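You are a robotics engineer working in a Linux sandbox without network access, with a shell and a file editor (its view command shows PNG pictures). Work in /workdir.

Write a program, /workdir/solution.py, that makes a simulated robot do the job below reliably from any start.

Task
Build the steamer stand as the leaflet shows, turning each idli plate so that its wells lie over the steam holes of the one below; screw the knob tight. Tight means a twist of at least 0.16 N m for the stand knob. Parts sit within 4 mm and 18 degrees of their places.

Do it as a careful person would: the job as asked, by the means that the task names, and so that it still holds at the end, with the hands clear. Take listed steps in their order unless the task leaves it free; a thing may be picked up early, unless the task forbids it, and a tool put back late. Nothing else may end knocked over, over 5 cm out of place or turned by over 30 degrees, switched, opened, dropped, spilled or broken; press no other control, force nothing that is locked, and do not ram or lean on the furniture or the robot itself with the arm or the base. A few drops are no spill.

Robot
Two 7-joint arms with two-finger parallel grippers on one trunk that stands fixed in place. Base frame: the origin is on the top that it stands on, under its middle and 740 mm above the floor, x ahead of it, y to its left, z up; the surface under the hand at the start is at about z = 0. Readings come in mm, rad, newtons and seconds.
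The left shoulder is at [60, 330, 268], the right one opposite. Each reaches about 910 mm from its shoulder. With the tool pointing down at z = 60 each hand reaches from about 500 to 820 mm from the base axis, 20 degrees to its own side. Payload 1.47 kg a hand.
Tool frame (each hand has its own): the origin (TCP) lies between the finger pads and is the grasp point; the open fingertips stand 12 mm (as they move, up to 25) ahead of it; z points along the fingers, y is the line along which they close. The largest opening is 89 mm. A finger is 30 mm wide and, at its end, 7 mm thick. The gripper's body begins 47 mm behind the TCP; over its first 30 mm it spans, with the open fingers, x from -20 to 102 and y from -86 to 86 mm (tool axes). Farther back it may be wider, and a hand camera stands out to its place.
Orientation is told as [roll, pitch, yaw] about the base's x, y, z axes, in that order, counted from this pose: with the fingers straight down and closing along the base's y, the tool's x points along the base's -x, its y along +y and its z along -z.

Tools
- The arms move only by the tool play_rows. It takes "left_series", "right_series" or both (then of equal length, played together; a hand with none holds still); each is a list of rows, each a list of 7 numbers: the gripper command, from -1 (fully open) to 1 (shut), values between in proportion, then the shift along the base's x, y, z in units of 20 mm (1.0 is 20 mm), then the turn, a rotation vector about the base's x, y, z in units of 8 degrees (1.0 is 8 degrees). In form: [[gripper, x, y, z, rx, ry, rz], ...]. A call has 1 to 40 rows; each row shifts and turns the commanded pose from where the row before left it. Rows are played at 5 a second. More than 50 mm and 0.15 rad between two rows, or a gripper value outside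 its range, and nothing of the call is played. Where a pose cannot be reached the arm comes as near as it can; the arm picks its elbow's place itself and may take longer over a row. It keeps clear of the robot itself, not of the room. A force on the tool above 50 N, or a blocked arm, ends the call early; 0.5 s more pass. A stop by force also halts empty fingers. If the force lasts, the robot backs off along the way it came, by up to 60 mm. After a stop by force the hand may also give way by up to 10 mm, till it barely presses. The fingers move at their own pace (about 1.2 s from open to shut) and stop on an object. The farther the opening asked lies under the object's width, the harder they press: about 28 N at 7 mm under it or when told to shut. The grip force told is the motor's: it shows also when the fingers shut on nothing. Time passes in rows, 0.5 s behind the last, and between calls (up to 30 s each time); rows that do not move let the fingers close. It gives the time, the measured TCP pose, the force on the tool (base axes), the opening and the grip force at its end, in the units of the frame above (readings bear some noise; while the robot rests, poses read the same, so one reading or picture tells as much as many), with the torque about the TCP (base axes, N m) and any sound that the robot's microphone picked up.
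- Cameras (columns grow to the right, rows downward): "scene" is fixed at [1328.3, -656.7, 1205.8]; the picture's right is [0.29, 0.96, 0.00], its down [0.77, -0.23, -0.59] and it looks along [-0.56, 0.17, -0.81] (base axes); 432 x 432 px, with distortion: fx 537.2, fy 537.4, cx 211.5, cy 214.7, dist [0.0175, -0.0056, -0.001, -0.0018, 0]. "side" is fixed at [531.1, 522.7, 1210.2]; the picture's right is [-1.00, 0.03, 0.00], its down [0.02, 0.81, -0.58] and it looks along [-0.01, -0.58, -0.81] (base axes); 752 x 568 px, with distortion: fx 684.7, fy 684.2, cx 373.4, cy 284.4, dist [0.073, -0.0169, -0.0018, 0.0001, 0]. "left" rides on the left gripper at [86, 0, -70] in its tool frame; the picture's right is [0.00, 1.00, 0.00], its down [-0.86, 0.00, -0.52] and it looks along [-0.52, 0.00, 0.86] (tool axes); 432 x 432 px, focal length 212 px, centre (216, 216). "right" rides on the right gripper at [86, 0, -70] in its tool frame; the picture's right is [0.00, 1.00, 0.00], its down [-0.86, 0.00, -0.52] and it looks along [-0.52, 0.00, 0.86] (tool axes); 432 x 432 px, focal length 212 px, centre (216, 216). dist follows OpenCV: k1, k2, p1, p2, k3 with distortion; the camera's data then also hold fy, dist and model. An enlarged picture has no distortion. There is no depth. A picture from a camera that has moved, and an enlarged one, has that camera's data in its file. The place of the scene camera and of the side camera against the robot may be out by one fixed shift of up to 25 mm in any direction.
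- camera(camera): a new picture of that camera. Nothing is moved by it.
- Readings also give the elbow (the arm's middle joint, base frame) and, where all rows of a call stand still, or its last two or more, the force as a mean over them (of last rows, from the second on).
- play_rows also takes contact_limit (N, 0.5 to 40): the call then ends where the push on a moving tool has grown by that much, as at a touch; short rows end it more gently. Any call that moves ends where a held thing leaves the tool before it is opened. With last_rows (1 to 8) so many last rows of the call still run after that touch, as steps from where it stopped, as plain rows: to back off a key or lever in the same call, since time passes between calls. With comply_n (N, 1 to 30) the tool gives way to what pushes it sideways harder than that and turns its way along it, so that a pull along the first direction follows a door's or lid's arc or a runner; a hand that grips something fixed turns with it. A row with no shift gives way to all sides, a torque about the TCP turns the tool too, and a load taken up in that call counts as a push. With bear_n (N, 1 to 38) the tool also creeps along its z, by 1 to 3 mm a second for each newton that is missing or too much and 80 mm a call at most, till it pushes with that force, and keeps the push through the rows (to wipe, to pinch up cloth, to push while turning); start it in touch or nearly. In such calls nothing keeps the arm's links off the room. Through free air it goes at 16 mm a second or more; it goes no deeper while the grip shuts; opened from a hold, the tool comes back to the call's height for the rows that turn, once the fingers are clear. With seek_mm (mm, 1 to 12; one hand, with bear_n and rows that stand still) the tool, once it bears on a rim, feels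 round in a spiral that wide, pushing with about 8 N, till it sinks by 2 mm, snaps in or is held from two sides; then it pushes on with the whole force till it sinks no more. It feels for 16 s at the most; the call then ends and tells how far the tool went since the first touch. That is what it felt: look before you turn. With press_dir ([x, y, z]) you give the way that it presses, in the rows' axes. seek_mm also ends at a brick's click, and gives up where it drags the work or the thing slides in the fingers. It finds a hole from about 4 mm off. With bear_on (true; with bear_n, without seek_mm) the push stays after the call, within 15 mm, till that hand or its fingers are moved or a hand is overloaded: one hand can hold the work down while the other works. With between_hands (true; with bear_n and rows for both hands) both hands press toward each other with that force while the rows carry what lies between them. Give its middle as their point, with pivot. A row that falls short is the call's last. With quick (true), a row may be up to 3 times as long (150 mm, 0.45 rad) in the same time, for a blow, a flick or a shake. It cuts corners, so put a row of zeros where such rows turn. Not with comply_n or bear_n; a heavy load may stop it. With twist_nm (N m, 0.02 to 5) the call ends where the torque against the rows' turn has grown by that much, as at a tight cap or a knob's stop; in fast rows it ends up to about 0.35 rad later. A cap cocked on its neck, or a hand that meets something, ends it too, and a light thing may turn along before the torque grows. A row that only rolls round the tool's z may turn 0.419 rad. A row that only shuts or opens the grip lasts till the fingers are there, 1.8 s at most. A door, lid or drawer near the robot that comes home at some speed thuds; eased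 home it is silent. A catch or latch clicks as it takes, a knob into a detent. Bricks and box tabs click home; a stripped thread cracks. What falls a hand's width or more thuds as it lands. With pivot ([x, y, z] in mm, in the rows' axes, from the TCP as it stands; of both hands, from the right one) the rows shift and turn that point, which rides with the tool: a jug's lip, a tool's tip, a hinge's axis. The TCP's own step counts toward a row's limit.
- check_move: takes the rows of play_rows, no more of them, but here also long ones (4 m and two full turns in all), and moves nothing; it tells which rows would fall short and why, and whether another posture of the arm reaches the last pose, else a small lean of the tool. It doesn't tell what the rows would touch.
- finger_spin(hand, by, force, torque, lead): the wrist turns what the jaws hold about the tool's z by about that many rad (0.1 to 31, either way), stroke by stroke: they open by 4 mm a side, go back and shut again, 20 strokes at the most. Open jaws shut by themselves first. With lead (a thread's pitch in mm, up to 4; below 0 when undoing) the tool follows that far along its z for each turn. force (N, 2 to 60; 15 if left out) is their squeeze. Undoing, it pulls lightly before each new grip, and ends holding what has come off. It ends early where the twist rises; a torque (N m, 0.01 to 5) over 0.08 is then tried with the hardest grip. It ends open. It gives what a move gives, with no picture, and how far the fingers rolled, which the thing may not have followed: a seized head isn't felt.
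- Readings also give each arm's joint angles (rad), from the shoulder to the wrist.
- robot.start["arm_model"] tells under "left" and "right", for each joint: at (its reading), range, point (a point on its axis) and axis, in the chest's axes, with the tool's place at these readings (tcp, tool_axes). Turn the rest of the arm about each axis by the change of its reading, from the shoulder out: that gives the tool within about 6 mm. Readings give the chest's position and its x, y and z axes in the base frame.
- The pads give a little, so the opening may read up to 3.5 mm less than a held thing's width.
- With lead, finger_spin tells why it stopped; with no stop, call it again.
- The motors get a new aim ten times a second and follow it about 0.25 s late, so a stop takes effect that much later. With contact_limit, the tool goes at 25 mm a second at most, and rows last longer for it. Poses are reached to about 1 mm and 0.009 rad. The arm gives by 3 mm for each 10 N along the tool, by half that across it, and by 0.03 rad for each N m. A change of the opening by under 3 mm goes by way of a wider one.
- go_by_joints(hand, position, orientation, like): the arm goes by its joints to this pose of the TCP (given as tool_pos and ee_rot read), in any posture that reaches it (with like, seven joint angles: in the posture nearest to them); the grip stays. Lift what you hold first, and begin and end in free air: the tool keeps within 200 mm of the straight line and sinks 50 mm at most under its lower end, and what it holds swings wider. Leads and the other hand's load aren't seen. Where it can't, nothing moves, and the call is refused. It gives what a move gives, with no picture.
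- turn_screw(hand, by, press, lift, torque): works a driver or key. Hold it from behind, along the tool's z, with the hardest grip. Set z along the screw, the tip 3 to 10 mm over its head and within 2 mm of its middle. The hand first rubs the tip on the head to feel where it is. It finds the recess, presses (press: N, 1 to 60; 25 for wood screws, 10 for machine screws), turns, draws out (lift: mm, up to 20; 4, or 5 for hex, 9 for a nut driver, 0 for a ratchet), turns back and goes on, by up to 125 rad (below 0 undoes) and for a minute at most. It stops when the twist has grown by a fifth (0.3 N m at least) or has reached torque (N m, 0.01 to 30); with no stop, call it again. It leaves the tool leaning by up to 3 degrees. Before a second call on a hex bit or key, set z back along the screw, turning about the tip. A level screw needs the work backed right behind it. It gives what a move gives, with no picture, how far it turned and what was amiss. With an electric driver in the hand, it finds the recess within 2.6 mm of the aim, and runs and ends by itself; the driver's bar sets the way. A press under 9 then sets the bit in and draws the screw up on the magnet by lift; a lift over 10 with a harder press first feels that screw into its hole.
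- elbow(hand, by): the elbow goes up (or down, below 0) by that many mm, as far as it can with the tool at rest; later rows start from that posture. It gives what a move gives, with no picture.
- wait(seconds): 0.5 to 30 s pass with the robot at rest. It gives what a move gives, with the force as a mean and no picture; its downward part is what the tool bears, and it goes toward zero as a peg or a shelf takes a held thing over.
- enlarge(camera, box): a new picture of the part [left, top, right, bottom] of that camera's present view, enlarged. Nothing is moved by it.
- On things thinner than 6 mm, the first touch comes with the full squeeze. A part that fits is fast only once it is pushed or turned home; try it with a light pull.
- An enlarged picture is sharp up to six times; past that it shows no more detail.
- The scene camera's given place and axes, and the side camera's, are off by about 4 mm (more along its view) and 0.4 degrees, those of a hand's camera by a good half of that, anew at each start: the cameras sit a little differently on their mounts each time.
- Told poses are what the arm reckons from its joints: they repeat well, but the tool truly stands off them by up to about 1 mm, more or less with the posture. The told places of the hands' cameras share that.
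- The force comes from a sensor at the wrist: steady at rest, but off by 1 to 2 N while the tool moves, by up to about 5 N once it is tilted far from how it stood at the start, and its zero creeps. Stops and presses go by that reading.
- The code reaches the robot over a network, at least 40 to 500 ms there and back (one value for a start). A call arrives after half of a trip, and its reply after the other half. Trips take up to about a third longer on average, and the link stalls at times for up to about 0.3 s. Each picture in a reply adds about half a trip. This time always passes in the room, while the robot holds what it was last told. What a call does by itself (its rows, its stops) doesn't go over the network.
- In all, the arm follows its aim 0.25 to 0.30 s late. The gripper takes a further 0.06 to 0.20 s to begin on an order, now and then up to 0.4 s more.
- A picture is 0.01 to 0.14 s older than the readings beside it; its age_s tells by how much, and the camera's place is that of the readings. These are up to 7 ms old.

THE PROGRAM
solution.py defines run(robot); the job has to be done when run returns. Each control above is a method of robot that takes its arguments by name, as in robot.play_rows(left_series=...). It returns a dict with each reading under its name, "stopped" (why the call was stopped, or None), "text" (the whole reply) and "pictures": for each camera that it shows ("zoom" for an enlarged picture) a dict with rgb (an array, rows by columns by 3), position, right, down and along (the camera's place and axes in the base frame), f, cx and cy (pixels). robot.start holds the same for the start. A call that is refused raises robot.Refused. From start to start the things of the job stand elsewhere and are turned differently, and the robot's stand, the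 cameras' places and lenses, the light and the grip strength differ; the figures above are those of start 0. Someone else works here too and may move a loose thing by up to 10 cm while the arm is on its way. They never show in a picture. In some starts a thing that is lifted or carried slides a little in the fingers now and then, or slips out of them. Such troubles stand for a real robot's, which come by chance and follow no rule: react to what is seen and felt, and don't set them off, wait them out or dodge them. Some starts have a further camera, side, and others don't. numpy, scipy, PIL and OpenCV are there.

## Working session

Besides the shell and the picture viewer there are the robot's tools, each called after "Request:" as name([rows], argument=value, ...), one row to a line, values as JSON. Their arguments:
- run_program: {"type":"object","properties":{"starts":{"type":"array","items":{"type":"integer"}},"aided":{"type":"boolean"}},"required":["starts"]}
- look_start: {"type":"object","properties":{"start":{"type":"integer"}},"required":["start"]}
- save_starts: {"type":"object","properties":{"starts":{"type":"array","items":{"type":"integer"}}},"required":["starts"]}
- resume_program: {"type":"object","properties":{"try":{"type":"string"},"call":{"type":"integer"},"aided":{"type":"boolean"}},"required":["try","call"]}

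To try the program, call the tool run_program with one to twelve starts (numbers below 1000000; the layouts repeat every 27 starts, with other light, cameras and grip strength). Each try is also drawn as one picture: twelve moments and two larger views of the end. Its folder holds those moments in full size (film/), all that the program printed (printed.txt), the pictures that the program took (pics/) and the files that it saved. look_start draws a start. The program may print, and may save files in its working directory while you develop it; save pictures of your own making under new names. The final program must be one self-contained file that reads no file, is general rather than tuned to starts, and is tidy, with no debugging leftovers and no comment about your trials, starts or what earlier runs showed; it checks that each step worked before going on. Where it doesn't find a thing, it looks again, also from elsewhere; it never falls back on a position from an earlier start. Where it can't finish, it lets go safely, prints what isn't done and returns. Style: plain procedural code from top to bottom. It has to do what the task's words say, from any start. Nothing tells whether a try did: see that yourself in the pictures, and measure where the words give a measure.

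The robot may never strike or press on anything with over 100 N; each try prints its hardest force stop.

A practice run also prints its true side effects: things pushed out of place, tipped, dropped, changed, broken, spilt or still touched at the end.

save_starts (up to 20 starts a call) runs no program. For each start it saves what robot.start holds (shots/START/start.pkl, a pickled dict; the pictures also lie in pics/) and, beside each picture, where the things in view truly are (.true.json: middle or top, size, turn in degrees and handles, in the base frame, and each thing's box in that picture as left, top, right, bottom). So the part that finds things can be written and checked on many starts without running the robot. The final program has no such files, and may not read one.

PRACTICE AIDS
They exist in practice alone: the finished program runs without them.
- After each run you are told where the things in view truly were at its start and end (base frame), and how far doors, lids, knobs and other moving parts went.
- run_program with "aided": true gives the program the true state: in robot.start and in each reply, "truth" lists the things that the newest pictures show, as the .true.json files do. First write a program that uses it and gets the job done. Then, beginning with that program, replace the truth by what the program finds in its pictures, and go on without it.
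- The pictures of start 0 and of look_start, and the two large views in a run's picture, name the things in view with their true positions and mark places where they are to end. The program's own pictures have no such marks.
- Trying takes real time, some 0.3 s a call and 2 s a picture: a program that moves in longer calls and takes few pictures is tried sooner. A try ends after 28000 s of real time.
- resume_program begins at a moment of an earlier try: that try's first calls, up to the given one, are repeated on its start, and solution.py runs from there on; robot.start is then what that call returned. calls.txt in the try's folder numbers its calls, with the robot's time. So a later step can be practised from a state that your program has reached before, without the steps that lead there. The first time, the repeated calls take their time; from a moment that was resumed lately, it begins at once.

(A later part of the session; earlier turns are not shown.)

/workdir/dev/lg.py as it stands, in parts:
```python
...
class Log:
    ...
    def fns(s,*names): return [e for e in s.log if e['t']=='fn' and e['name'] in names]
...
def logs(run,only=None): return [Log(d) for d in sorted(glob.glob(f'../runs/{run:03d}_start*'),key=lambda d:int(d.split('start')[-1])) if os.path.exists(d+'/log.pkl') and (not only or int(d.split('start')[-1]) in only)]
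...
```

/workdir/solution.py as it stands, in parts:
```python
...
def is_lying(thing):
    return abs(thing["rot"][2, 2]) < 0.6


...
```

Request:
run_program(starts=[191,211,212,213,214,215,216,217,218,219,220,221])

```text
start 191: the program ran to its end; ended at 880 s after 501 calls; force stops 0; side effects: none; picture: runs/030_start191/film.png
truly, at the start (base frame, mm): steamer stand middle [535.0, -268.0, 107.0], turned 66.0 degrees; dhokla pan middle [871.0, -468.0, 23.0], turned 132.0 degrees; short spacer middle [626.0, -172.0, 7.0], turned 178.0 degrees; dhokla pan middle [723.0, -652.0, 23.0], turned -173.0 degrees; long spacer middle [433.0, -351.0, 13.0], turned -80.0 degrees; idli plate middle [627.0, -443.0, 24.0], turned -39.0 degrees; long spacer middle [734.0, -390.0, 25.0], turned 37.0 degrees; idli plate middle [361.0, -180.0, 24.0], turned 134.0 degrees; long spacer middle [586.0, -127.0, 13.0], turned -95.0 degrees; idli plate middle [143.0, -112.0, 22.0], turned -45.0 degrees; long spacer middle [562.0, -32.0, 8.0], turned -44.0 degrees; idli plate middle [267.0, 23.0, 24.0], turned 42.0 degrees; short spacer middle [239.0, -228.0, 7.0], turned -131.0 degrees; stand knob middle [471.0, -411.0, 13.0], turned -89.0 degrees; plate board middle [343.0, -88.0, 6.0], turned 135.0 degrees; steamer stand leaflet middle [282.0, -540.0, 133.0], turned 143.0 degrees
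truly, at the end (base frame, mm): steamer stand middle [537.0, -271.0, 107.0], turned 61.0 degrees; dhokla pan middle [537.0, -271.0, 61.0], turned 127.0 degrees; short spacer middle [537.0, -270.0, 43.0], turned 175.0 degrees; dhokla pan middle [538.0, -271.0, 25.0], turned -179.0 degrees; long spacer middle [537.0, -271.0, 85.0], turned -133.0 degrees; idli plate middle [537.0, -271.0, 98.0], turned -51.0 degrees; long spacer middle [537.0, -271.0, 142.0], turned 39.0 degrees; idli plate middle [538.0, -271.0, 155.0], turned 68.0 degrees; long spacer middle [537.0, -271.0, 113.0], turned -93.0 degrees; idli plate middle [537.0, -271.0, 183.0], turned -112.0 degrees; long spacer middle [537.0, -271.0, 170.0], turned -21.0 degrees; idli plate middle [538.0, -271.0, 126.0], turned 9.0 degrees; short spacer middle [537.0, -271.0, 193.0], turned -130.0 degrees; stand knob middle [537.0, -271.0, 214.0], turned 128.0 degrees; plate board middle [343.0, -88.0, 6.0], turned 135.0 degrees; steamer stand leaflet middle [282.0, -540.0, 133.0], turned 143.0 degrees
The knob is tight, at 0.24 N m.
The steamer stand is built.
24survey 50fetch 53take 58measur 63survey
clock 879.6 calls 501 cpu 53

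start 211: the program ran to its end; ended at 832 s after 449 calls; force stops 0; side effects: none; picture: runs/030_start211/film.png
truly, at the start (base frame, mm): steamer stand middle [511.0, -313.0, 107.0], turned 143.0 degrees; dhokla pan middle [890.0, -553.0, 20.0], turned -161.0 degrees; short spacer middle [717.0, -337.0, 19.0], turned -131.0 degrees; dhokla pan middle [731.0, -678.0, 23.0], turned -60.0 degrees; long spacer middle [647.0, -228.0, 13.0], turned -14.0 degrees; idli plate middle [559.0, -528.0, 24.0], turned 26.0 degrees; long spacer middle [752.0, -451.0, 25.0], turned -143.0 degrees; idli plate middle [312.0, -243.0, 24.0], turned -174.0 degrees; long spacer middle [374.0, -361.0, 13.0], turned -97.0 degrees; idli plate middle [190.0, -125.0, 24.0], turned -129.0 degrees; long spacer middle [675.0, -282.0, 25.0], turned 132.0 degrees; idli plate middle [320.0, 32.0, 24.0], turned 129.0 degrees; short spacer middle [612.0, -347.0, 19.0], turned 58.0 degrees; stand knob middle [455.0, -68.0, 25.0], turned -135.0 degrees; pan board middle [685.0, -506.0, 6.0], turned 137.0 degrees; plate board middle [310.0, -123.0, 6.0], turned 136.0 degrees
truly, at the end (base frame, mm): steamer stand middle [513.0, -315.0, 107.0], turned 145.0 degrees; dhokla pan middle [514.0, -316.0, 61.0], turned -155.0 degrees; short spacer middle [513.0, -315.0, 193.0], turned -105.0 degrees; dhokla pan middle [513.0, -315.0, 25.0], turned -59.0 degrees; long spacer middle [514.0, -315.0, 113.0], turned -13.0 degrees; idli plate middle [514.0, -315.0, 126.0], turned 77.0 degrees; long spacer middle [513.0, -315.0, 170.0], turned -163.0 degrees; idli plate middle [513.0, -315.0, 155.0], turned -103.0 degrees; long spacer middle [514.0, -315.0, 85.0], turned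 -101.0 degrees; idli plate middle [514.0, -315.0, 183.0], turned -163.0 degrees; long spacer middle [514.0, -316.0, 142.0], turned 126.0 degrees; idli plate middle [513.0, -314.0, 98.0], turned 137.0 degrees; short spacer middle [513.0, -315.0, 43.0], turned 63.0 degrees; stand knob middle [513.0, -315.0, 214.0], turned 89.0 degrees; plate board middle [310.0, -123.0, 6.0], turned 136.0 degrees
The knob is tight, at 0.24 N m.
The steamer stand is built.
23survey 101measur
clock 832.1 calls 449 cpu 45

start 212: the program ran to its end; ended at 950 s after 509 calls; force stops 0; side effects: none; picture: runs/030_start212/film.png
truly, at the start (base frame, mm): steamer stand middle [537.0, -374.0, 107.0], turned -45.0 degrees; dhokla pan middle [865.0, -528.0, 23.0], turned 131.0 degrees; short spacer middle [788.0, -322.0, 19.0], turned -150.0 degrees; dhokla pan middle [774.0, -693.0, 23.0], turned -54.0 degrees; long spacer middle [773.0, -247.0, 13.0], turned -31.0 degrees; idli plate middle [632.0, -549.0, 24.0], turned 61.0 degrees; long spacer middle [578.0, -170.0, 13.0], turned -172.0 degrees; idli plate middle [378.0, -284.0, 24.0], turned -175.0 degrees; long spacer middle [548.0, -49.0, 13.0], turned 162.0 degrees; idli plate middle [229.0, -122.0, 24.0], turned -45.0 degrees; long spacer middle [434.0, -89.0, 25.0], turned 147.0 degrees; idli plate middle [407.0, 35.0, 24.0], turned -133.0 degrees; short spacer middle [563.0, -267.0, 7.0], turned -97.0 degrees; stand knob middle [699.0, -271.0, 13.0], turned -142.0 degrees; steamer stand leaflet middle [356.0, -574.0, 133.0], turned 133.0 degrees; plate board middle [378.0, -124.0, 6.0], turned 135.0 degrees
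truly, at the end (base frame, mm): steamer stand middle [539.0, -375.0, 107.0], turned -46.0 degrees; dhokla pan middle [539.0, -375.0, 61.0], turned 128.0 degrees; short spacer middle [538.0, -375.0, 193.0], turned -159.0 degrees; dhokla pan middle [539.0, -375.0, 25.0], turned -54.0 degrees; long spacer middle [538.0, -374.0, 170.0], turned -35.0 degrees; idli plate middle [539.0, -375.0, 183.0], turned 44.0 degrees; long spacer middle [539.0, -375.0, 113.0], turned -166.0 degrees; idli plate middle [539.0, -375.0, 155.0], turned -136.0 degrees; long spacer middle [538.0, -374.0, 142.0], turned 163.0 degrees; idli plate middle [539.0, -375.0, 126.0], turned -76.0 degrees; long spacer middle [539.0, -375.0, 85.0], turned 139.0 degrees; idli plate middle [539.0, -376.0, 98.0], turned -137.0 degrees; short spacer middle [538.0, -375.0, 43.0], turned -92.0 degrees; stand knob middle [539.0, -375.0, 214.0], turned -141.0 degrees; plate board middle [378.0, -124.0, 6.0], turned 135.0 degrees; steamer stand leaflet middle [356.0, -574.0, 133.0], turned 133.0 degrees
The knob is tight, at 0.24 N m.
The steamer stand is built.
24survey 222fetch 225take 231measur 236survey
clock 949.3 calls 509 cpu 65

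start 213: the program ran to its end; ended at 753 s after 437 calls; force stops 0; side effects: none; picture: runs/030_start213/film.png
truly, at the start (base frame, mm): steamer stand middle [513.0, -375.0, 107.0], turned 134.0 degrees; dhokla pan middle [863.0, -506.0, 23.0], turned -138.0 degrees; short spacer middle [617.0, -220.0, 7.0], turned -54.0 degrees; dhokla pan middle [739.0, -730.0, 23.0], turned 127.0 degrees; long spacer middle [629.0, -322.0, 13.0], turned 109.0 degrees; idli plate middle [591.0, -525.0, 24.0], turned 136.0 degrees; long spacer middle [650.0, -296.0, 13.0], turned -45.0 degrees; idli plate middle [343.0, -279.0, 24.0], turned -175.0 degrees; long spacer middle [507.0, -221.0, 25.0], turned 62.0 degrees; idli plate middle [223.0, -159.0, 24.0], turned -130.0 degrees; long spacer middle [668.0, -392.0, 25.0], turned 68.0 degrees; idli plate middle [349.0, -10.0, 24.0], turned -125.0 degrees; short spacer middle [588.0, -197.0, 7.0], turned -96.0 degrees; stand knob middle [450.0, -503.0, 13.0], turned 41.0 degrees; steamer stand leaflet middle [324.0, -651.0, 133.0], turned 153.0 degrees; plate board middle [343.0, -159.0, 6.0], turned 135.0 degrees
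truly, at the end (base frame, mm): steamer stand middle [515.0, -375.0, 107.0], turned 133.0 degrees; dhokla pan middle [516.0, -375.0, 61.0], turned -140.0 degrees; short spacer middle [515.0, -375.0, 43.0], turned -77.0 degrees; dhokla pan middle [515.0, -374.0, 25.0], turned 124.0 degrees; long spacer middle [515.0, -374.0, 85.0], turned 115.0 degrees; idli plate middle [516.0, -375.0, 98.0], turned 133.0 degrees; long spacer middle [516.0, -374.0, 142.0], turned -39.0 degrees; idli plate middle [516.0, -375.0, 155.0], turned 135.0 degrees; long spacer middle [515.0, -375.0, 113.0], turned 54.0 degrees; idli plate middle [516.0, -374.0, 183.0], turned -165.0 degrees; long spacer middle [516.0, -375.0, 170.0], turned 59.0 degrees; idli plate middle [516.0, -374.0, 126.0], turned -166.0 degrees; short spacer middle [516.0, -375.0, 193.0], turned -106.0 degrees; stand knob middle [515.0, -375.0, 214.0], turned -98.0 degrees; plate board middle [343.0, -159.0, 6.0], turned 135.0 degrees
The knob is tight, at 0.30 N m.
The steamer stand is built.
24survey
clock 752.9 calls 437 cpu 43

start 214: the program ran to its end; ended at 759 s after 462 calls; force stops 0; side effects: none; picture: runs/030_start214/film.png
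truly, at the start (base frame, mm): steamer stand middle [549.0, -272.0, 107.0], turned 140.0 degrees; dhokla pan middle [897.0, -479.0, 23.0], turned 155.0 degrees; short spacer middle [813.0, -288.0, 7.0], turned -23.0 degrees; dhokla pan middle [718.0, -570.0, 23.0], turned 134.0 degrees; long spacer middle [627.0, -145.0, 13.0], turned -123.0 degrees; idli plate middle [660.0, -393.0, 24.0], turned 50.0 degrees; long spacer middle [795.0, -375.0, 25.0], turned 149.0 degrees; idli plate middle [338.0, -215.0, 24.0], turned -178.0 degrees; long spacer middle [468.0, -153.0, 25.0], turned 119.0 degrees; idli plate middle [153.0, -103.0, 24.0], turned 34.0 degrees; long spacer middle [439.0, -82.0, 25.0], turned -14.0 degrees; idli plate middle [387.0, 35.0, 24.0], turned -122.0 degrees; short spacer middle [718.0, -189.0, 7.0], turned 112.0 degrees; stand knob middle [479.0, -383.0, 13.0], turned -77.0 degrees; steamer stand leaflet middle [291.0, -524.0, 133.0], turned 141.0 degrees; plate board middle [344.0, -95.0, 6.0], turned 132.0 degrees
truly, at the end (base frame, mm): steamer stand middle [551.0, -271.0, 107.0], turned 139.0 degrees; dhokla pan middle [551.0, -270.0, 61.0], turned 155.0 degrees; short spacer middle [550.0, -271.0, 193.0], turned -3.0 degrees; dhokla pan middle [551.0, -271.0, 25.0], turned 132.0 degrees; long spacer middle [551.0, -270.0, 113.0], turned -131.0 degrees; idli plate middle [551.0, -271.0, 98.0], turned 44.0 degrees; long spacer middle [551.0, -270.0, 170.0], turned 156.0 degrees; idli plate middle [551.0, -271.0, 155.0], turned 163.0 degrees; long spacer middle [550.0, -270.0, 85.0], turned 110.0 degrees; idli plate middle [550.0, -271.0, 183.0], turned -17.0 degrees; long spacer middle [550.0, -271.0, 142.0], turned -24.0 degrees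; idli plate middle [551.0, -270.0, 126.0], turned -137.0 degrees; short spacer middle [550.0, -270.0, 43.0], turned 104.0 degrees; stand knob middle [551.0, -271.0, 214.0], turned 172.0 degrees; plate board middle [344.0, -95.0, 6.0], turned 132.0 degrees; steamer stand leaflet middle [291.0, -524.0, 133.0], turned 141.0 degrees
The knob is tight, at 0.27 N m.
The steamer stand is built.
23survey
clock 759.0 calls 462 cpu 57

start 215: the program ran to its end; ended at 809 s after 494 calls; force stops 0; side effects: none; picture: runs/030_start215/film.png
truly, at the start (base frame, mm): steamer stand middle [505.0, -390.0, 107.0], turned 138.0 degrees; dhokla pan middle [891.0, -553.0, 23.0], turned -91.0 degrees; short spacer middle [687.0, -257.0, 7.0], turned -132.0 degrees; dhokla pan middle [722.0, -683.0, 23.0], turned 135.0 degrees; long spacer middle [671.0, -225.0, 13.0], turned -121.0 degrees; idli plate middle [614.0, -526.0, 24.0], turned 119.0 degrees; long spacer middle [465.0, -510.0, 13.0], turned -31.0 degrees; idli plate middle [343.0, -279.0, 24.0], turned -175.0 degrees; long spacer middle [634.0, -195.0, 13.0], turned 55.0 degrees; idli plate middle [223.0, -159.0, 24.0], turned -130.0 degrees; long spacer middle [399.0, -155.0, 25.0], turned 119.0 degrees; idli plate middle [344.0, -13.0, 24.0], turned 42.0 degrees; short spacer middle [513.0, -155.0, 19.0], turned 12.0 degrees; stand knob middle [518.0, -70.0, 13.0], turned 139.0 degrees; steamer stand leaflet middle [285.0, -569.0, 133.0], turned 141.0 degrees; plate board middle [343.0, -159.0, 6.0], turned 135.0 degrees
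truly, at the end (base frame, mm): steamer stand middle [506.0, -389.0, 107.0], turned 136.0 degrees; dhokla pan middle [507.0, -389.0, 61.0], turned -97.0 degrees; short spacer middle [506.0, -389.0, 193.0], turned -137.0 degrees; dhokla pan middle [506.0, -390.0, 25.0], turned 134.0 degrees; long spacer middle [505.0, -389.0, 170.0], turned -136.0 degrees; idli plate middle [506.0, -390.0, 126.0], turned 118.0 degrees; long spacer middle [505.0, -388.0, 85.0], turned -47.0 degrees; idli plate middle [505.0, -389.0, 98.0], turned 178.0 degrees; long spacer middle [506.0, -389.0, 142.0], turned 46.0 degrees; idli plate middle [505.0, -389.0, 183.0], turned -122.0 degrees; long spacer middle [506.0, -390.0, 113.0], turned 117.0 degrees; idli plate middle [506.0, -389.0, 155.0], turned 58.0 degrees; short spacer middle [506.0, -390.0, 43.0], turned -3.0 degrees; stand knob middle [506.0, -389.0, 214.0], turned 138.0 degrees; plate board middle [343.0, -159.0, 6.0], turned 135.0 degrees
The knob is tight, at 0.29 N m.
The steamer stand is built.
24survey 212fetch 216take 221measur 226survey
clock 808.9 calls 494 cpu 51

start 216: the program ran to its end; ended at 856 s after 464 calls; force stops 0; side effects: none; picture: runs/030_start216/film.png
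truly, at the start (base frame, mm): steamer stand middle [501.0, -395.0, 107.0], turned 130.0 degrees; dhokla pan middle [883.0, -596.0, 23.0], turned 131.0 degrees; short spacer middle [602.0, -163.0, 7.0], turned 45.0 degrees; dhokla pan middle [676.0, -725.0, 23.0], turned -152.0 degrees; long spacer middle [660.0, -213.0, 13.0], turned -104.0 degrees; idli plate middle [554.0, -567.0, 24.0], turned -134.0 degrees; long spacer middle [638.0, -334.0, 13.0], turned -113.0 degrees; idli plate middle [408.0, -204.0, 24.0], turned 44.0 degrees; long spacer middle [638.0, -247.0, 13.0], turned -55.0 degrees; idli plate middle [182.0, -162.0, 24.0], turned 35.0 degrees; long spacer middle [404.0, -480.0, 13.0], turned 58.0 degrees; idli plate middle [303.0, 31.0, 22.0], turned 27.0 degrees; short spacer middle [405.0, -335.0, 19.0], turned 121.0 degrees; stand knob middle [687.0, -270.0, 13.0], turned 162.0 degrees; steamer stand leaflet middle [283.0, -619.0, 133.0], turned 123.0 degrees; plate board middle [341.0, -175.0, 6.0], turned 135.0 degrees
truly, at the end (base frame, mm): steamer stand middle [503.0, -395.0, 107.0], turned 124.0 degrees; dhokla pan middle [503.0, -396.0, 61.0], turned 125.0 degrees; short spacer middle [503.0, -396.0, 193.0], turned 39.0 degrees; dhokla pan middle [503.0, -396.0, 25.0], turned -157.0 degrees; long spacer middle [503.0, -395.0, 142.0], turned -118.0 degrees; idli plate middle [504.0, -396.0, 155.0], turned 144.0 degrees; long spacer middle [503.0, -395.0, 113.0], turned -112.0 degrees; idli plate middle [503.0, -396.0, 126.0], turned 84.0 degrees; long spacer middle [503.0, -396.0, 170.0], turned -54.0 degrees; idli plate middle [504.0, -396.0, 183.0], turned 83.0 degrees; long spacer middle [503.0, -395.0, 85.0], turned 14.0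 degrees; idli plate middle [504.0, -395.0, 98.0], turned 24.0 degrees; short spacer middle [502.0, -395.0, 43.0], turned 123.0 degrees; stand knob middle [503.0, -395.0, 214.0], turned -127.0 degrees; plate board middle [341.0, -175.0, 6.0], turned 135.0 degrees
The knob is tight, at 0.25 N m.
The steamer stand is built.
24survey
clock 855.6 calls 464 cpu 47

start 217: the program ran to its end; ended at 790 s after 523 calls; force stops 0; side effects: none; picture: runs/030_start217/film.png
truly, at the start (base frame, mm): steamer stand middle [520.0, -357.0, 107.0], turned 135.0 degrees; dhokla pan middle [844.0, -521.0, 23.0], turned -79.0 degrees; short spacer middle [727.0, -340.0, 19.0], turned -135.0 degrees; dhokla pan middle [685.0, -741.0, 23.0], turned -39.0 degrees; long spacer middle [734.0, -417.0, 25.0], turned -165.0 degrees; idli plate middle [570.0, -532.0, 24.0], turned 141.0 degrees; long spacer middle [435.0, -481.0, 13.0], turned -167.0 degrees; idli plate middle [327.0, -291.0, 24.0], turned -8.0 degrees; long spacer middle [619.0, -218.0, 13.0], turned -14.0 degrees; idli plate middle [169.0, -170.0, 24.0], turned 56.0 degrees; long spacer middle [445.0, -36.0, 25.0], turned -142.0 degrees; idli plate middle [274.0, 16.0, 21.0], turned -136.0 degrees; short spacer middle [435.0, -213.0, 19.0], turned 71.0 degrees; stand knob middle [425.0, -422.0, 13.0], turned -89.0 degrees; steamer stand leaflet middle [308.0, -636.0, 133.0], turned 127.0 degrees; plate board middle [343.0, -159.0, 6.0], turned 135.0 degrees
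truly, at the end (base frame, mm): steamer stand middle [522.0, -358.0, 107.0], turned 134.0 degrees; dhokla pan middle [522.0, -358.0, 61.0], turned -82.0 degrees; short spacer middle [523.0, -359.0, 193.0], turned -144.0 degrees; dhokla pan middle [522.0, -359.0, 25.0], turned -46.0 degrees; long spacer middle [523.0, -359.0, 170.0], turned -173.0 degrees; idli plate middle [522.0, -359.0, 126.0], turned 163.0 degrees; long spacer middle [522.0, -357.0, 85.0], turned 169.0 degrees; idli plate middle [523.0, -359.0, 155.0], turned -16.0 degrees; long spacer middle [523.0, -358.0, 113.0], turned -12.0 degrees; idli plate middle [523.0, -358.0, 183.0], turned 44.0 degrees; long spacer middle [522.0, -358.0, 142.0], turned -151.0 degrees; idli plate middle [523.0, -358.0, 98.0], turned -136.0 degrees; short spacer middle [523.0, -358.0, 43.0], turned 73.0 degrees; stand knob middle [522.0, -358.0, 214.0], turned 172.0 degrees; plate board middle [343.0, -159.0, 6.0], turned 135.0 degrees
The knob is tight, at 0.25 N m.
The steamer stand is built.
24survey 57fetch 60take 66measur 71survey 430set_do
clock 790.2 calls 523 cpu 61

start 218: the program ran to its end; ended at 876 s after 489 calls; force stops 0; side effects: none; picture: runs/030_start218/film.png
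truly, at the start (base frame, mm): steamer stand middle [535.0, -268.0, 107.0], turned 66.0 degrees; dhokla pan middle [871.0, -468.0, 23.0], turned 132.0 degrees; short spacer middle [626.0, -172.0, 7.0], turned 178.0 degrees; dhokla pan middle [723.0, -652.0, 23.0], turned -173.0 degrees; long spacer middle [433.0, -351.0, 13.0], turned -80.0 degrees; idli plate middle [627.0, -443.0, 24.0], turned -39.0 degrees; long spacer middle [734.0, -390.0, 25.0], turned 37.0 degrees; idli plate middle [361.0, -180.0, 24.0], turned 134.0 degrees; long spacer middle [586.0, -127.0, 13.0], turned -95.0 degrees; idli plate middle [143.0, -112.0, 22.0], turned -45.0 degrees; long spacer middle [562.0, -32.0, 8.0], turned -44.0 degrees; idli plate middle [267.0, 23.0, 24.0], turned 42.0 degrees; short spacer middle [239.0, -228.0, 7.0], turned -131.0 degrees; stand knob middle [471.0, -411.0, 13.0], turned -89.0 degrees; steamer stand leaflet middle [282.0, -540.0, 133.0], turned 143.0 degrees; plate board middle [343.0, -88.0, 6.0], turned 135.0 degrees
truly, at the end (base frame, mm): steamer stand middle [537.0, -270.0, 107.0], turned 65.0 degrees; dhokla pan middle [538.0, -270.0, 61.0], turned 133.0 degrees; short spacer middle [538.0, -269.0, 43.0], turned 169.0 degrees; dhokla pan middle [537.0, -270.0, 25.0], turned -173.0 degrees; long spacer middle [537.0, -270.0, 85.0], turned -132.0 degrees; idli plate middle [538.0, -269.0, 98.0], turned -47.0 degrees; long spacer middle [537.0, -269.0, 142.0], turned 28.0 degrees; idli plate middle [538.0, -269.0, 155.0], turned 73.0 degrees; long spacer middle [538.0, -269.0, 113.0], turned -103.0 degrees; idli plate middle [538.0, -269.0, 183.0], turned 13.0 degrees; long spacer middle [538.0, -269.0, 170.0], turned -33.0 degrees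; idli plate middle [538.0, -270.0, 126.0], turned 13.0 degrees; short spacer middle [538.0, -269.0, 193.0], turned -124.0 degrees; stand knob middle [537.0, -270.0, 214.0], turned -95.0 degrees; plate board middle [343.0, -88.0, 6.0], turned 135.0 degrees; steamer stand leaflet middle [282.0, -540.0, 133.0], turned 143.0 degrees
The knob is tight, at 0.24 N m.
The steamer stand is built.
24survey 260fetch 263take 268measur 273survey
clock 875.7 calls 489 cpu 47

start 219: the program ran to its end; ended at 730 s after 459 calls; force stops 0; side effects: none; picture: runs/030_start219/film.png
truly, at the start (base frame, mm): steamer stand middle [537.0, -359.0, 107.0], turned 139.0 degrees; dhokla pan middle [869.0, -524.0, 23.0], turned 109.0 degrees; short spacer middle [801.0, -342.0, 7.0], turned 169.0 degrees; dhokla pan middle [780.0, -700.0, 23.0], turned -50.0 degrees; long spacer middle [617.0, -286.0, 13.0], turned 48.0 degrees; idli plate middle [586.0, -548.0, 24.0], turned 147.0 degrees; long spacer middle [676.0, -415.0, 25.0], turned 54.0 degrees; idli plate middle [328.0, -276.0, 24.0], turned -177.0 degrees; long spacer middle [415.0, -435.0, 13.0], turned 79.0 degrees; idli plate middle [135.0, -178.0, 23.0], turned 115.0 degrees; long spacer middle [669.0, -215.0, 13.0], turned -179.0 degrees; idli plate middle [313.0, -7.0, 24.0], turned 55.0 degrees; short spacer middle [565.0, -111.0, 7.0], turned 158.0 degrees; stand knob middle [456.0, -176.0, 25.0], turned -58.0 degrees; plate board middle [333.0, -156.0, 6.0], turned 133.0 degrees; steamer stand leaflet middle [305.0, -635.0, 133.0], turned 135.0 degrees
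truly, at the end (base frame, mm): steamer stand middle [540.0, -358.0, 107.0], turned 136.0 degrees; dhokla pan middle [541.0, -358.0, 61.0], turned 106.0 degrees; short spacer middle [541.0, -358.0, 193.0], turned 163.0 degrees; dhokla pan middle [540.0, -359.0, 25.0], turned -52.0 degrees; long spacer middle [541.0, -358.0, 85.0], turned 52.0 degrees; idli plate middle [541.0, -359.0, 126.0], turned 117.0 degrees; long spacer middle [541.0, -358.0, 113.0], turned 58.0 degrees; idli plate middle [540.0, -359.0, 155.0], turned 177.0 degrees; long spacer middle [541.0, -359.0, 142.0], turned 72.0 degrees; idli plate middle [540.0, -359.0, 183.0], turned 118.0 degrees; long spacer middle [541.0, -359.0, 170.0], turned 171.0 degrees; idli plate middle [541.0, -358.0, 98.0], turned 57.0 degrees; short spacer middle [540.0, -358.0, 43.0], turned 148.0 degrees; stand knob middle [540.0, -358.0, 214.0], turned 22.0 degrees; plate board middle [333.0, -156.0, 6.0], turned 133.0 degrees
The knob is tight, at 0.27 N m.
The steamer stand is built.
24survey
clock 729.7 calls 459 cpu 50

start 220: the program ran to its end; ended at 786 s after 489 calls; force stops 0; side effects: none; picture: runs/030_start220/film.png
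truly, at the start (base frame, mm): steamer stand middle [520.0, -286.0, 107.0], turned 135.0 degrees; dhokla pan middle [824.0, -451.0, 23.0], turned 40.0 degrees; short spacer middle [497.0, -397.0, 7.0], turned 65.0 degrees; dhokla pan middle [701.0, -657.0, 23.0], turned -106.0 degrees; long spacer middle [641.0, -281.0, 8.0], turned 49.0 degrees; idli plate middle [590.0, -478.0, 24.0], turned 146.0 degrees; long spacer middle [425.0, -354.0, 13.0], turned -155.0 degrees; idli plate middle [332.0, -239.0, 24.0], turned 63.0 degrees; long spacer middle [641.0, -342.0, 25.0], turned 3.0 degrees; idli plate middle [223.0, -88.0, 24.0], turned -130.0 degrees; long spacer middle [553.0, -151.0, 8.0], turned 51.0 degrees; idli plate middle [343.0, 32.0, 24.0], turned 160.0 degrees; short spacer middle [527.0, -81.0, 19.0], turned -4.0 degrees; stand knob middle [429.0, -89.0, 25.0], turned 125.0 degrees; steamer stand leaflet middle [301.0, -530.0, 133.0], turned 134.0 degrees; plate board middle [343.0, -88.0, 6.0], turned 135.0 degrees
truly, at the end (base frame, mm): steamer stand middle [521.0, -287.0, 107.0], turned 134.0 degrees; dhokla pan middle [522.0, -286.0, 61.0], turned 34.0 degrees; short spacer middle [522.0, -287.0, 43.0], turned 102.0 degrees; dhokla pan middle [522.0, -287.0, 25.0], turned -108.0 degrees; long spacer middle [522.0, -287.0, 170.0], turned 29.0 degrees; idli plate middle [522.0, -287.0, 155.0], turned 104.0 degrees; long spacer middle [521.0, -286.0, 85.0], turned -150.0 degrees; idli plate middle [522.0, -287.0, 183.0], turned 44.0 degrees; long spacer middle [522.0, -287.0, 113.0], turned 15.0 degrees; idli plate middle [521.0, -287.0, 98.0], turned -136.0 degrees; long spacer middle [521.0, -287.0, 142.0], turned 44.0 degrees; idli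 plate middle [522.0, -287.0, 126.0], turned 164.0 degrees; short spacer middle [522.0, -287.0, 193.0], turned 3.0 degrees; stand knob middle [521.0, -287.0, 214.0], turned -4.0 degrees; plate board middle [343.0, -88.0, 6.0], turned 135.0 degrees; steamer stand leaflet middle [301.0, -530.0, 133.0], turned 134.0 degrees
The knob is tight, at 0.24 N m.
The steamer stand is built.
24survey
clock 785.6 calls 489 cpu 52

start 221: the program ran to its end; ended at 949 s after 581 calls; force stops 0; side effects: none; picture: runs/030_start221/film.png
truly, at the start (base frame, mm): steamer stand middle [485.0, -334.0, 107.0], turned 131.0 degrees; dhokla pan middle [843.0, -555.0, 23.0], turned -46.0 degrees; short spacer middle [618.0, -295.0, 7.0], turned -2.0 degrees; dhokla pan middle [714.0, -706.0, 23.0], turned 110.0 degrees; long spacer middle [735.0, -412.0, 25.0], turned -21.0 degrees; idli plate middle [588.0, -533.0, 24.0], turned 145.0 degrees; long spacer middle [442.0, -460.0, 13.0], turned 93.0 degrees; idli plate middle [364.0, -229.0, 24.0], turned -127.0 degrees; long spacer middle [547.0, -214.0, 13.0], turned 115.0 degrees; idli plate middle [136.0, -171.0, 22.0], turned 65.0 degrees; long spacer middle [509.0, -51.0, 8.0], turned 134.0 degrees; idli plate middle [293.0, -9.0, 24.0], turned 56.0 degrees; short spacer middle [371.0, -89.0, 19.0], turned 162.0 degrees; stand knob middle [638.0, -411.0, 25.0], turned 98.0 degrees; steamer stand leaflet middle [343.0, -657.0, 133.0], turned 131.0 degrees; plate board middle [328.0, -142.0, 6.0], turned 135.0 degrees
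truly, at the end (base frame, mm): steamer stand middle [486.0, -333.0, 107.0], turned 129.0 degrees; dhokla pan middle [487.0, -334.0, 61.0], turned -51.0 degrees; short spacer middle [487.0, -333.0, 43.0], turned 3.0 degrees; dhokla pan middle [487.0, -333.0, 25.0], turned 79.0 degrees; long spacer middle [487.0, -333.0, 170.0], turned -17.0 degrees; idli plate middle [487.0, -334.0, 126.0], turned 163.0 degrees; long spacer middle [487.0, -333.0, 113.0], turned 97.0 degrees; idli plate middle [486.0, -334.0, 98.0], turned -136.0 degrees; long spacer middle [487.0, -332.0, 85.0], turned 118.0 degrees; idli plate middle [486.0, -332.0, 183.0], turned 43.0 degrees; long spacer middle [486.0, -332.0, 142.0], turned 149.0 degrees; idli plate middle [487.0, -333.0, 155.0], turned 103.0 degrees; short spacer middle [487.0, -333.0, 193.0], turned 164.0 degrees; stand knob middle [486.0, -333.0, 214.0], turned 126.0 degrees; plate board middle [328.0, -142.0, 6.0], turned 135.0 degrees
The knob is tight, at 0.27 N m.
The steamer stand is built.
24survey 252fetch 256take 262measur 267survey
clock 948.7 calls 581 cpu 81
```

```bash
cd /workdir/dev && cp ../solution.py good_030_dbg.py && python t36.py 30 | head -n -1 | cut -c1-150; cat > t54.py <<'EOF'
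from lg import *
import collections
np.set_printoptions(suppress=True,precision=2,linewidth=200)
M=collections.defaultdict(list)
for run in map(int,sys.argv[1:]):
  for L in logs(run):
    st=[]
    for e in L.log:
        if e['t']!='fn': continue
        n=e['name']
        if n in('look_again','part_on_seat','sight_rod','sight_knob','find_parts','find_stand','calibrate'): ctx=n
        if n=='part_on_seat': M['seat',e['args'][1]].append((e['out']['score'] if e['out'] else 0,L.name,e['n']))
        if n=='rod_in' and ctx=='sight_rod': M['sight_rod',''].append((e['out']['score'],L.name,e['n']))
        if n=='knob_in' and ctx=='sight_knob': M['sight_knob',''].append((e['out']['score'],L.name,e['n']))
        if n in('small_part_in','disc_in') and ctx=='look_again': M['again',e['out']['kind']].append((e['out']['score'],L.name,e['n']))
        if n=='thread': h=e['job']['held']; M['held',h['kind']].append((h['score'],L.name,e['n']))
    e=L.fns('survey')[0]; j=[x for x in L.log if 'job' in x and x['n']>=e['end'] and x['name'] in('make_room','add_part')][0]['job']
    for t in j['loose']: M['survey',t['kind']+' lying'*bool(is_lying(t))].append((t['score'],L.name,e['end']))
    if e['end']-e['n']>45 or len(j['loose'])!=13: print(L.name,'survey calls',e['end']-e['n'],len(j['loose']),j.get('failed_surveys'))
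for k,v in sorted(M.items()): v.sort(); print(k,len(v),'median %.2f'%v[len(v)//2][0],[(round(float(s),2),a,b) for s,a,b in v[:3]])
EOF
python t54.py 27 30
```

```text
30 191 53 pan (722,-653,23) lean 8 hold (0,66,30) LOST at +2 play -> found [(2, 0)]
30 212 225 idli (631,-551,26) lean 0 hold (-0,68,27) EMPTY -> found [(100, 2)]
30 215 216 idli (343,-13,26) lean 0 hold (-0,68,27) LOST at +1 play -> found [(7, 0)]
30 217 60 pan (684,-741,24) lean 8 hold (0,66,30) EMPTY -> found [(96, 0)]
30 218 263 idli (361,-181,25) lean 0 hold (-0,68,27) LOST at +2 play -> found [(1, 1)]
30 221 256 idli (292,-11,27) lean 0 hold (-0,68,27) EMPTY -> found [(85, 1)]
208 survey calls 70 13 0
209 survey calls 46 13 0
214 survey calls 46 13 0
220 survey calls 57 13 0
221 survey calls 71 13 0
('again', 'idli') 104 median 0.75 [(0.44, '191', 202), (0.63, '208', 247), (0.65, '198', 221)]
('again', 'knob') 26 median 0.77 [(0.41, '202', 407), (0.68, '198', 372), (0.71, '213', 356)]
('again', 'long') 98 median 0.75 [(0.54, '208', 273), (0.58, '208', 222), (0.59, '211', 239)]
('again', 'pan') 51 median 0.76 [(0.67, '216', 120), (0.69, '202', 109), (0.7, '206', 55)]
('again', 'short') 49 median 0.87 [(0.63, '218', 383), (0.67, '191', 513), (0.72, '208', 376)]
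('held', 'idli') 96 median 0.76 [(0.68, '207', 221), (0.68, '208', 208), (0.7, '208', 259)]
('held', 'knob') 24 median 0.64 [(0.46, '204', 375), (0.49, '217', 455), (0.54, '211', 382)]
('held', 'long') 97 median 0.74 [(0.48, '209', 313), (0.56, '211', 303), (0.57, '217', 199)]
('held', 'pan') 48 median 0.69 [(0.6, '208', 156), (0.61, '205', 124), (0.61, '207', 119)]
('held', 'short') 48 median 0.80 [(0.52, '198', 105), (0.62, '191', 405), (0.63, '204', 348)]
('seat', 'idli') 96 median 0.74 [(0.64, '191', 206), (0.65, '191', 454), (0.66, '198', 342)]
('seat', 'knob') 24 median 0.70 [(0.63, '204', 383), (0.65, '217', 463), (0.66, '201', 408)]
('seat', 'long') 96 median 0.72 [(0.64, '204', 306), (0.65, '211', 312), (0.65, '208', 345)]
('seat', 'pan') 48 median 0.74 [(0.66, '221', 171), (0.68, '202', 173), (0.69, '216', 141)]
('seat', 'short') 48 median 0.73 [(0.6, '208', 398), (0.68, '191', 415), (0.69, '221', 145)]
('sight_knob', '') 96 median 0.64 [(0.55, '211', 448), (0.59, '206', 490), (0.6, '215', 493)]
('sight_rod', '') 626 median 0.78 [(0.51, '209', 158), (0.52, '220', 391), (0.54, '220', 420)]
('survey', 'idli') 96 median 0.75 [(0.63, '198', 66), (0.65, '198', 66), (0.67, '198', 66)]
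('survey', 'knob') 24 median 0.77 [(0.66, '198', 66), (0.67, '201', 61), (0.68, '212', 67)]
('survey', 'long') 90 median 0.75 [(0.61, '211', 56), (0.63, '198', 66), (0.64, '207', 53)]
('survey', 'long lying') 6 median 0.76 [(0.73, '220', 81), (0.74, '191', 48), (0.75, '191', 50)]
('survey', 'pan') 48 median 0.83 [(0.76, '215', 55), (0.77, '202', 53), (0.78, '209', 68)]
('survey', 'short') 46 median 0.88 [(0.73, '198', 66), (0.73, '221', 95), (0.74, '206', 52)]
('survey', 'short lying') 2 median 0.79 [(0.74, '208', 92), (0.79, '201', 61)]
```

```bash
cd /workdir && cat dev/mk.sh && sh dev/mk.sh final && wc solution.py && grep -n -E "pickle|open\(|truth|debug|DEBUG|imwrite|\.save" solution.py; python -c "import ast;ast.parse(open('solution.py').read());print('ok')"
```

```text
cd /workdir/dev; if [ "$1" = final ]; then cat p0.py p1.py p2.py p3.py p4.py > ../solution.py; else cat p0.py p1.py p2.py p3.py p4.py $1 dbg.py > ../solution.py; fi; python -m py_compile ../solution.py; wc -l ../solution.py
1563 ../solution.py
 1563  9640 73908 solution.py
ok
```

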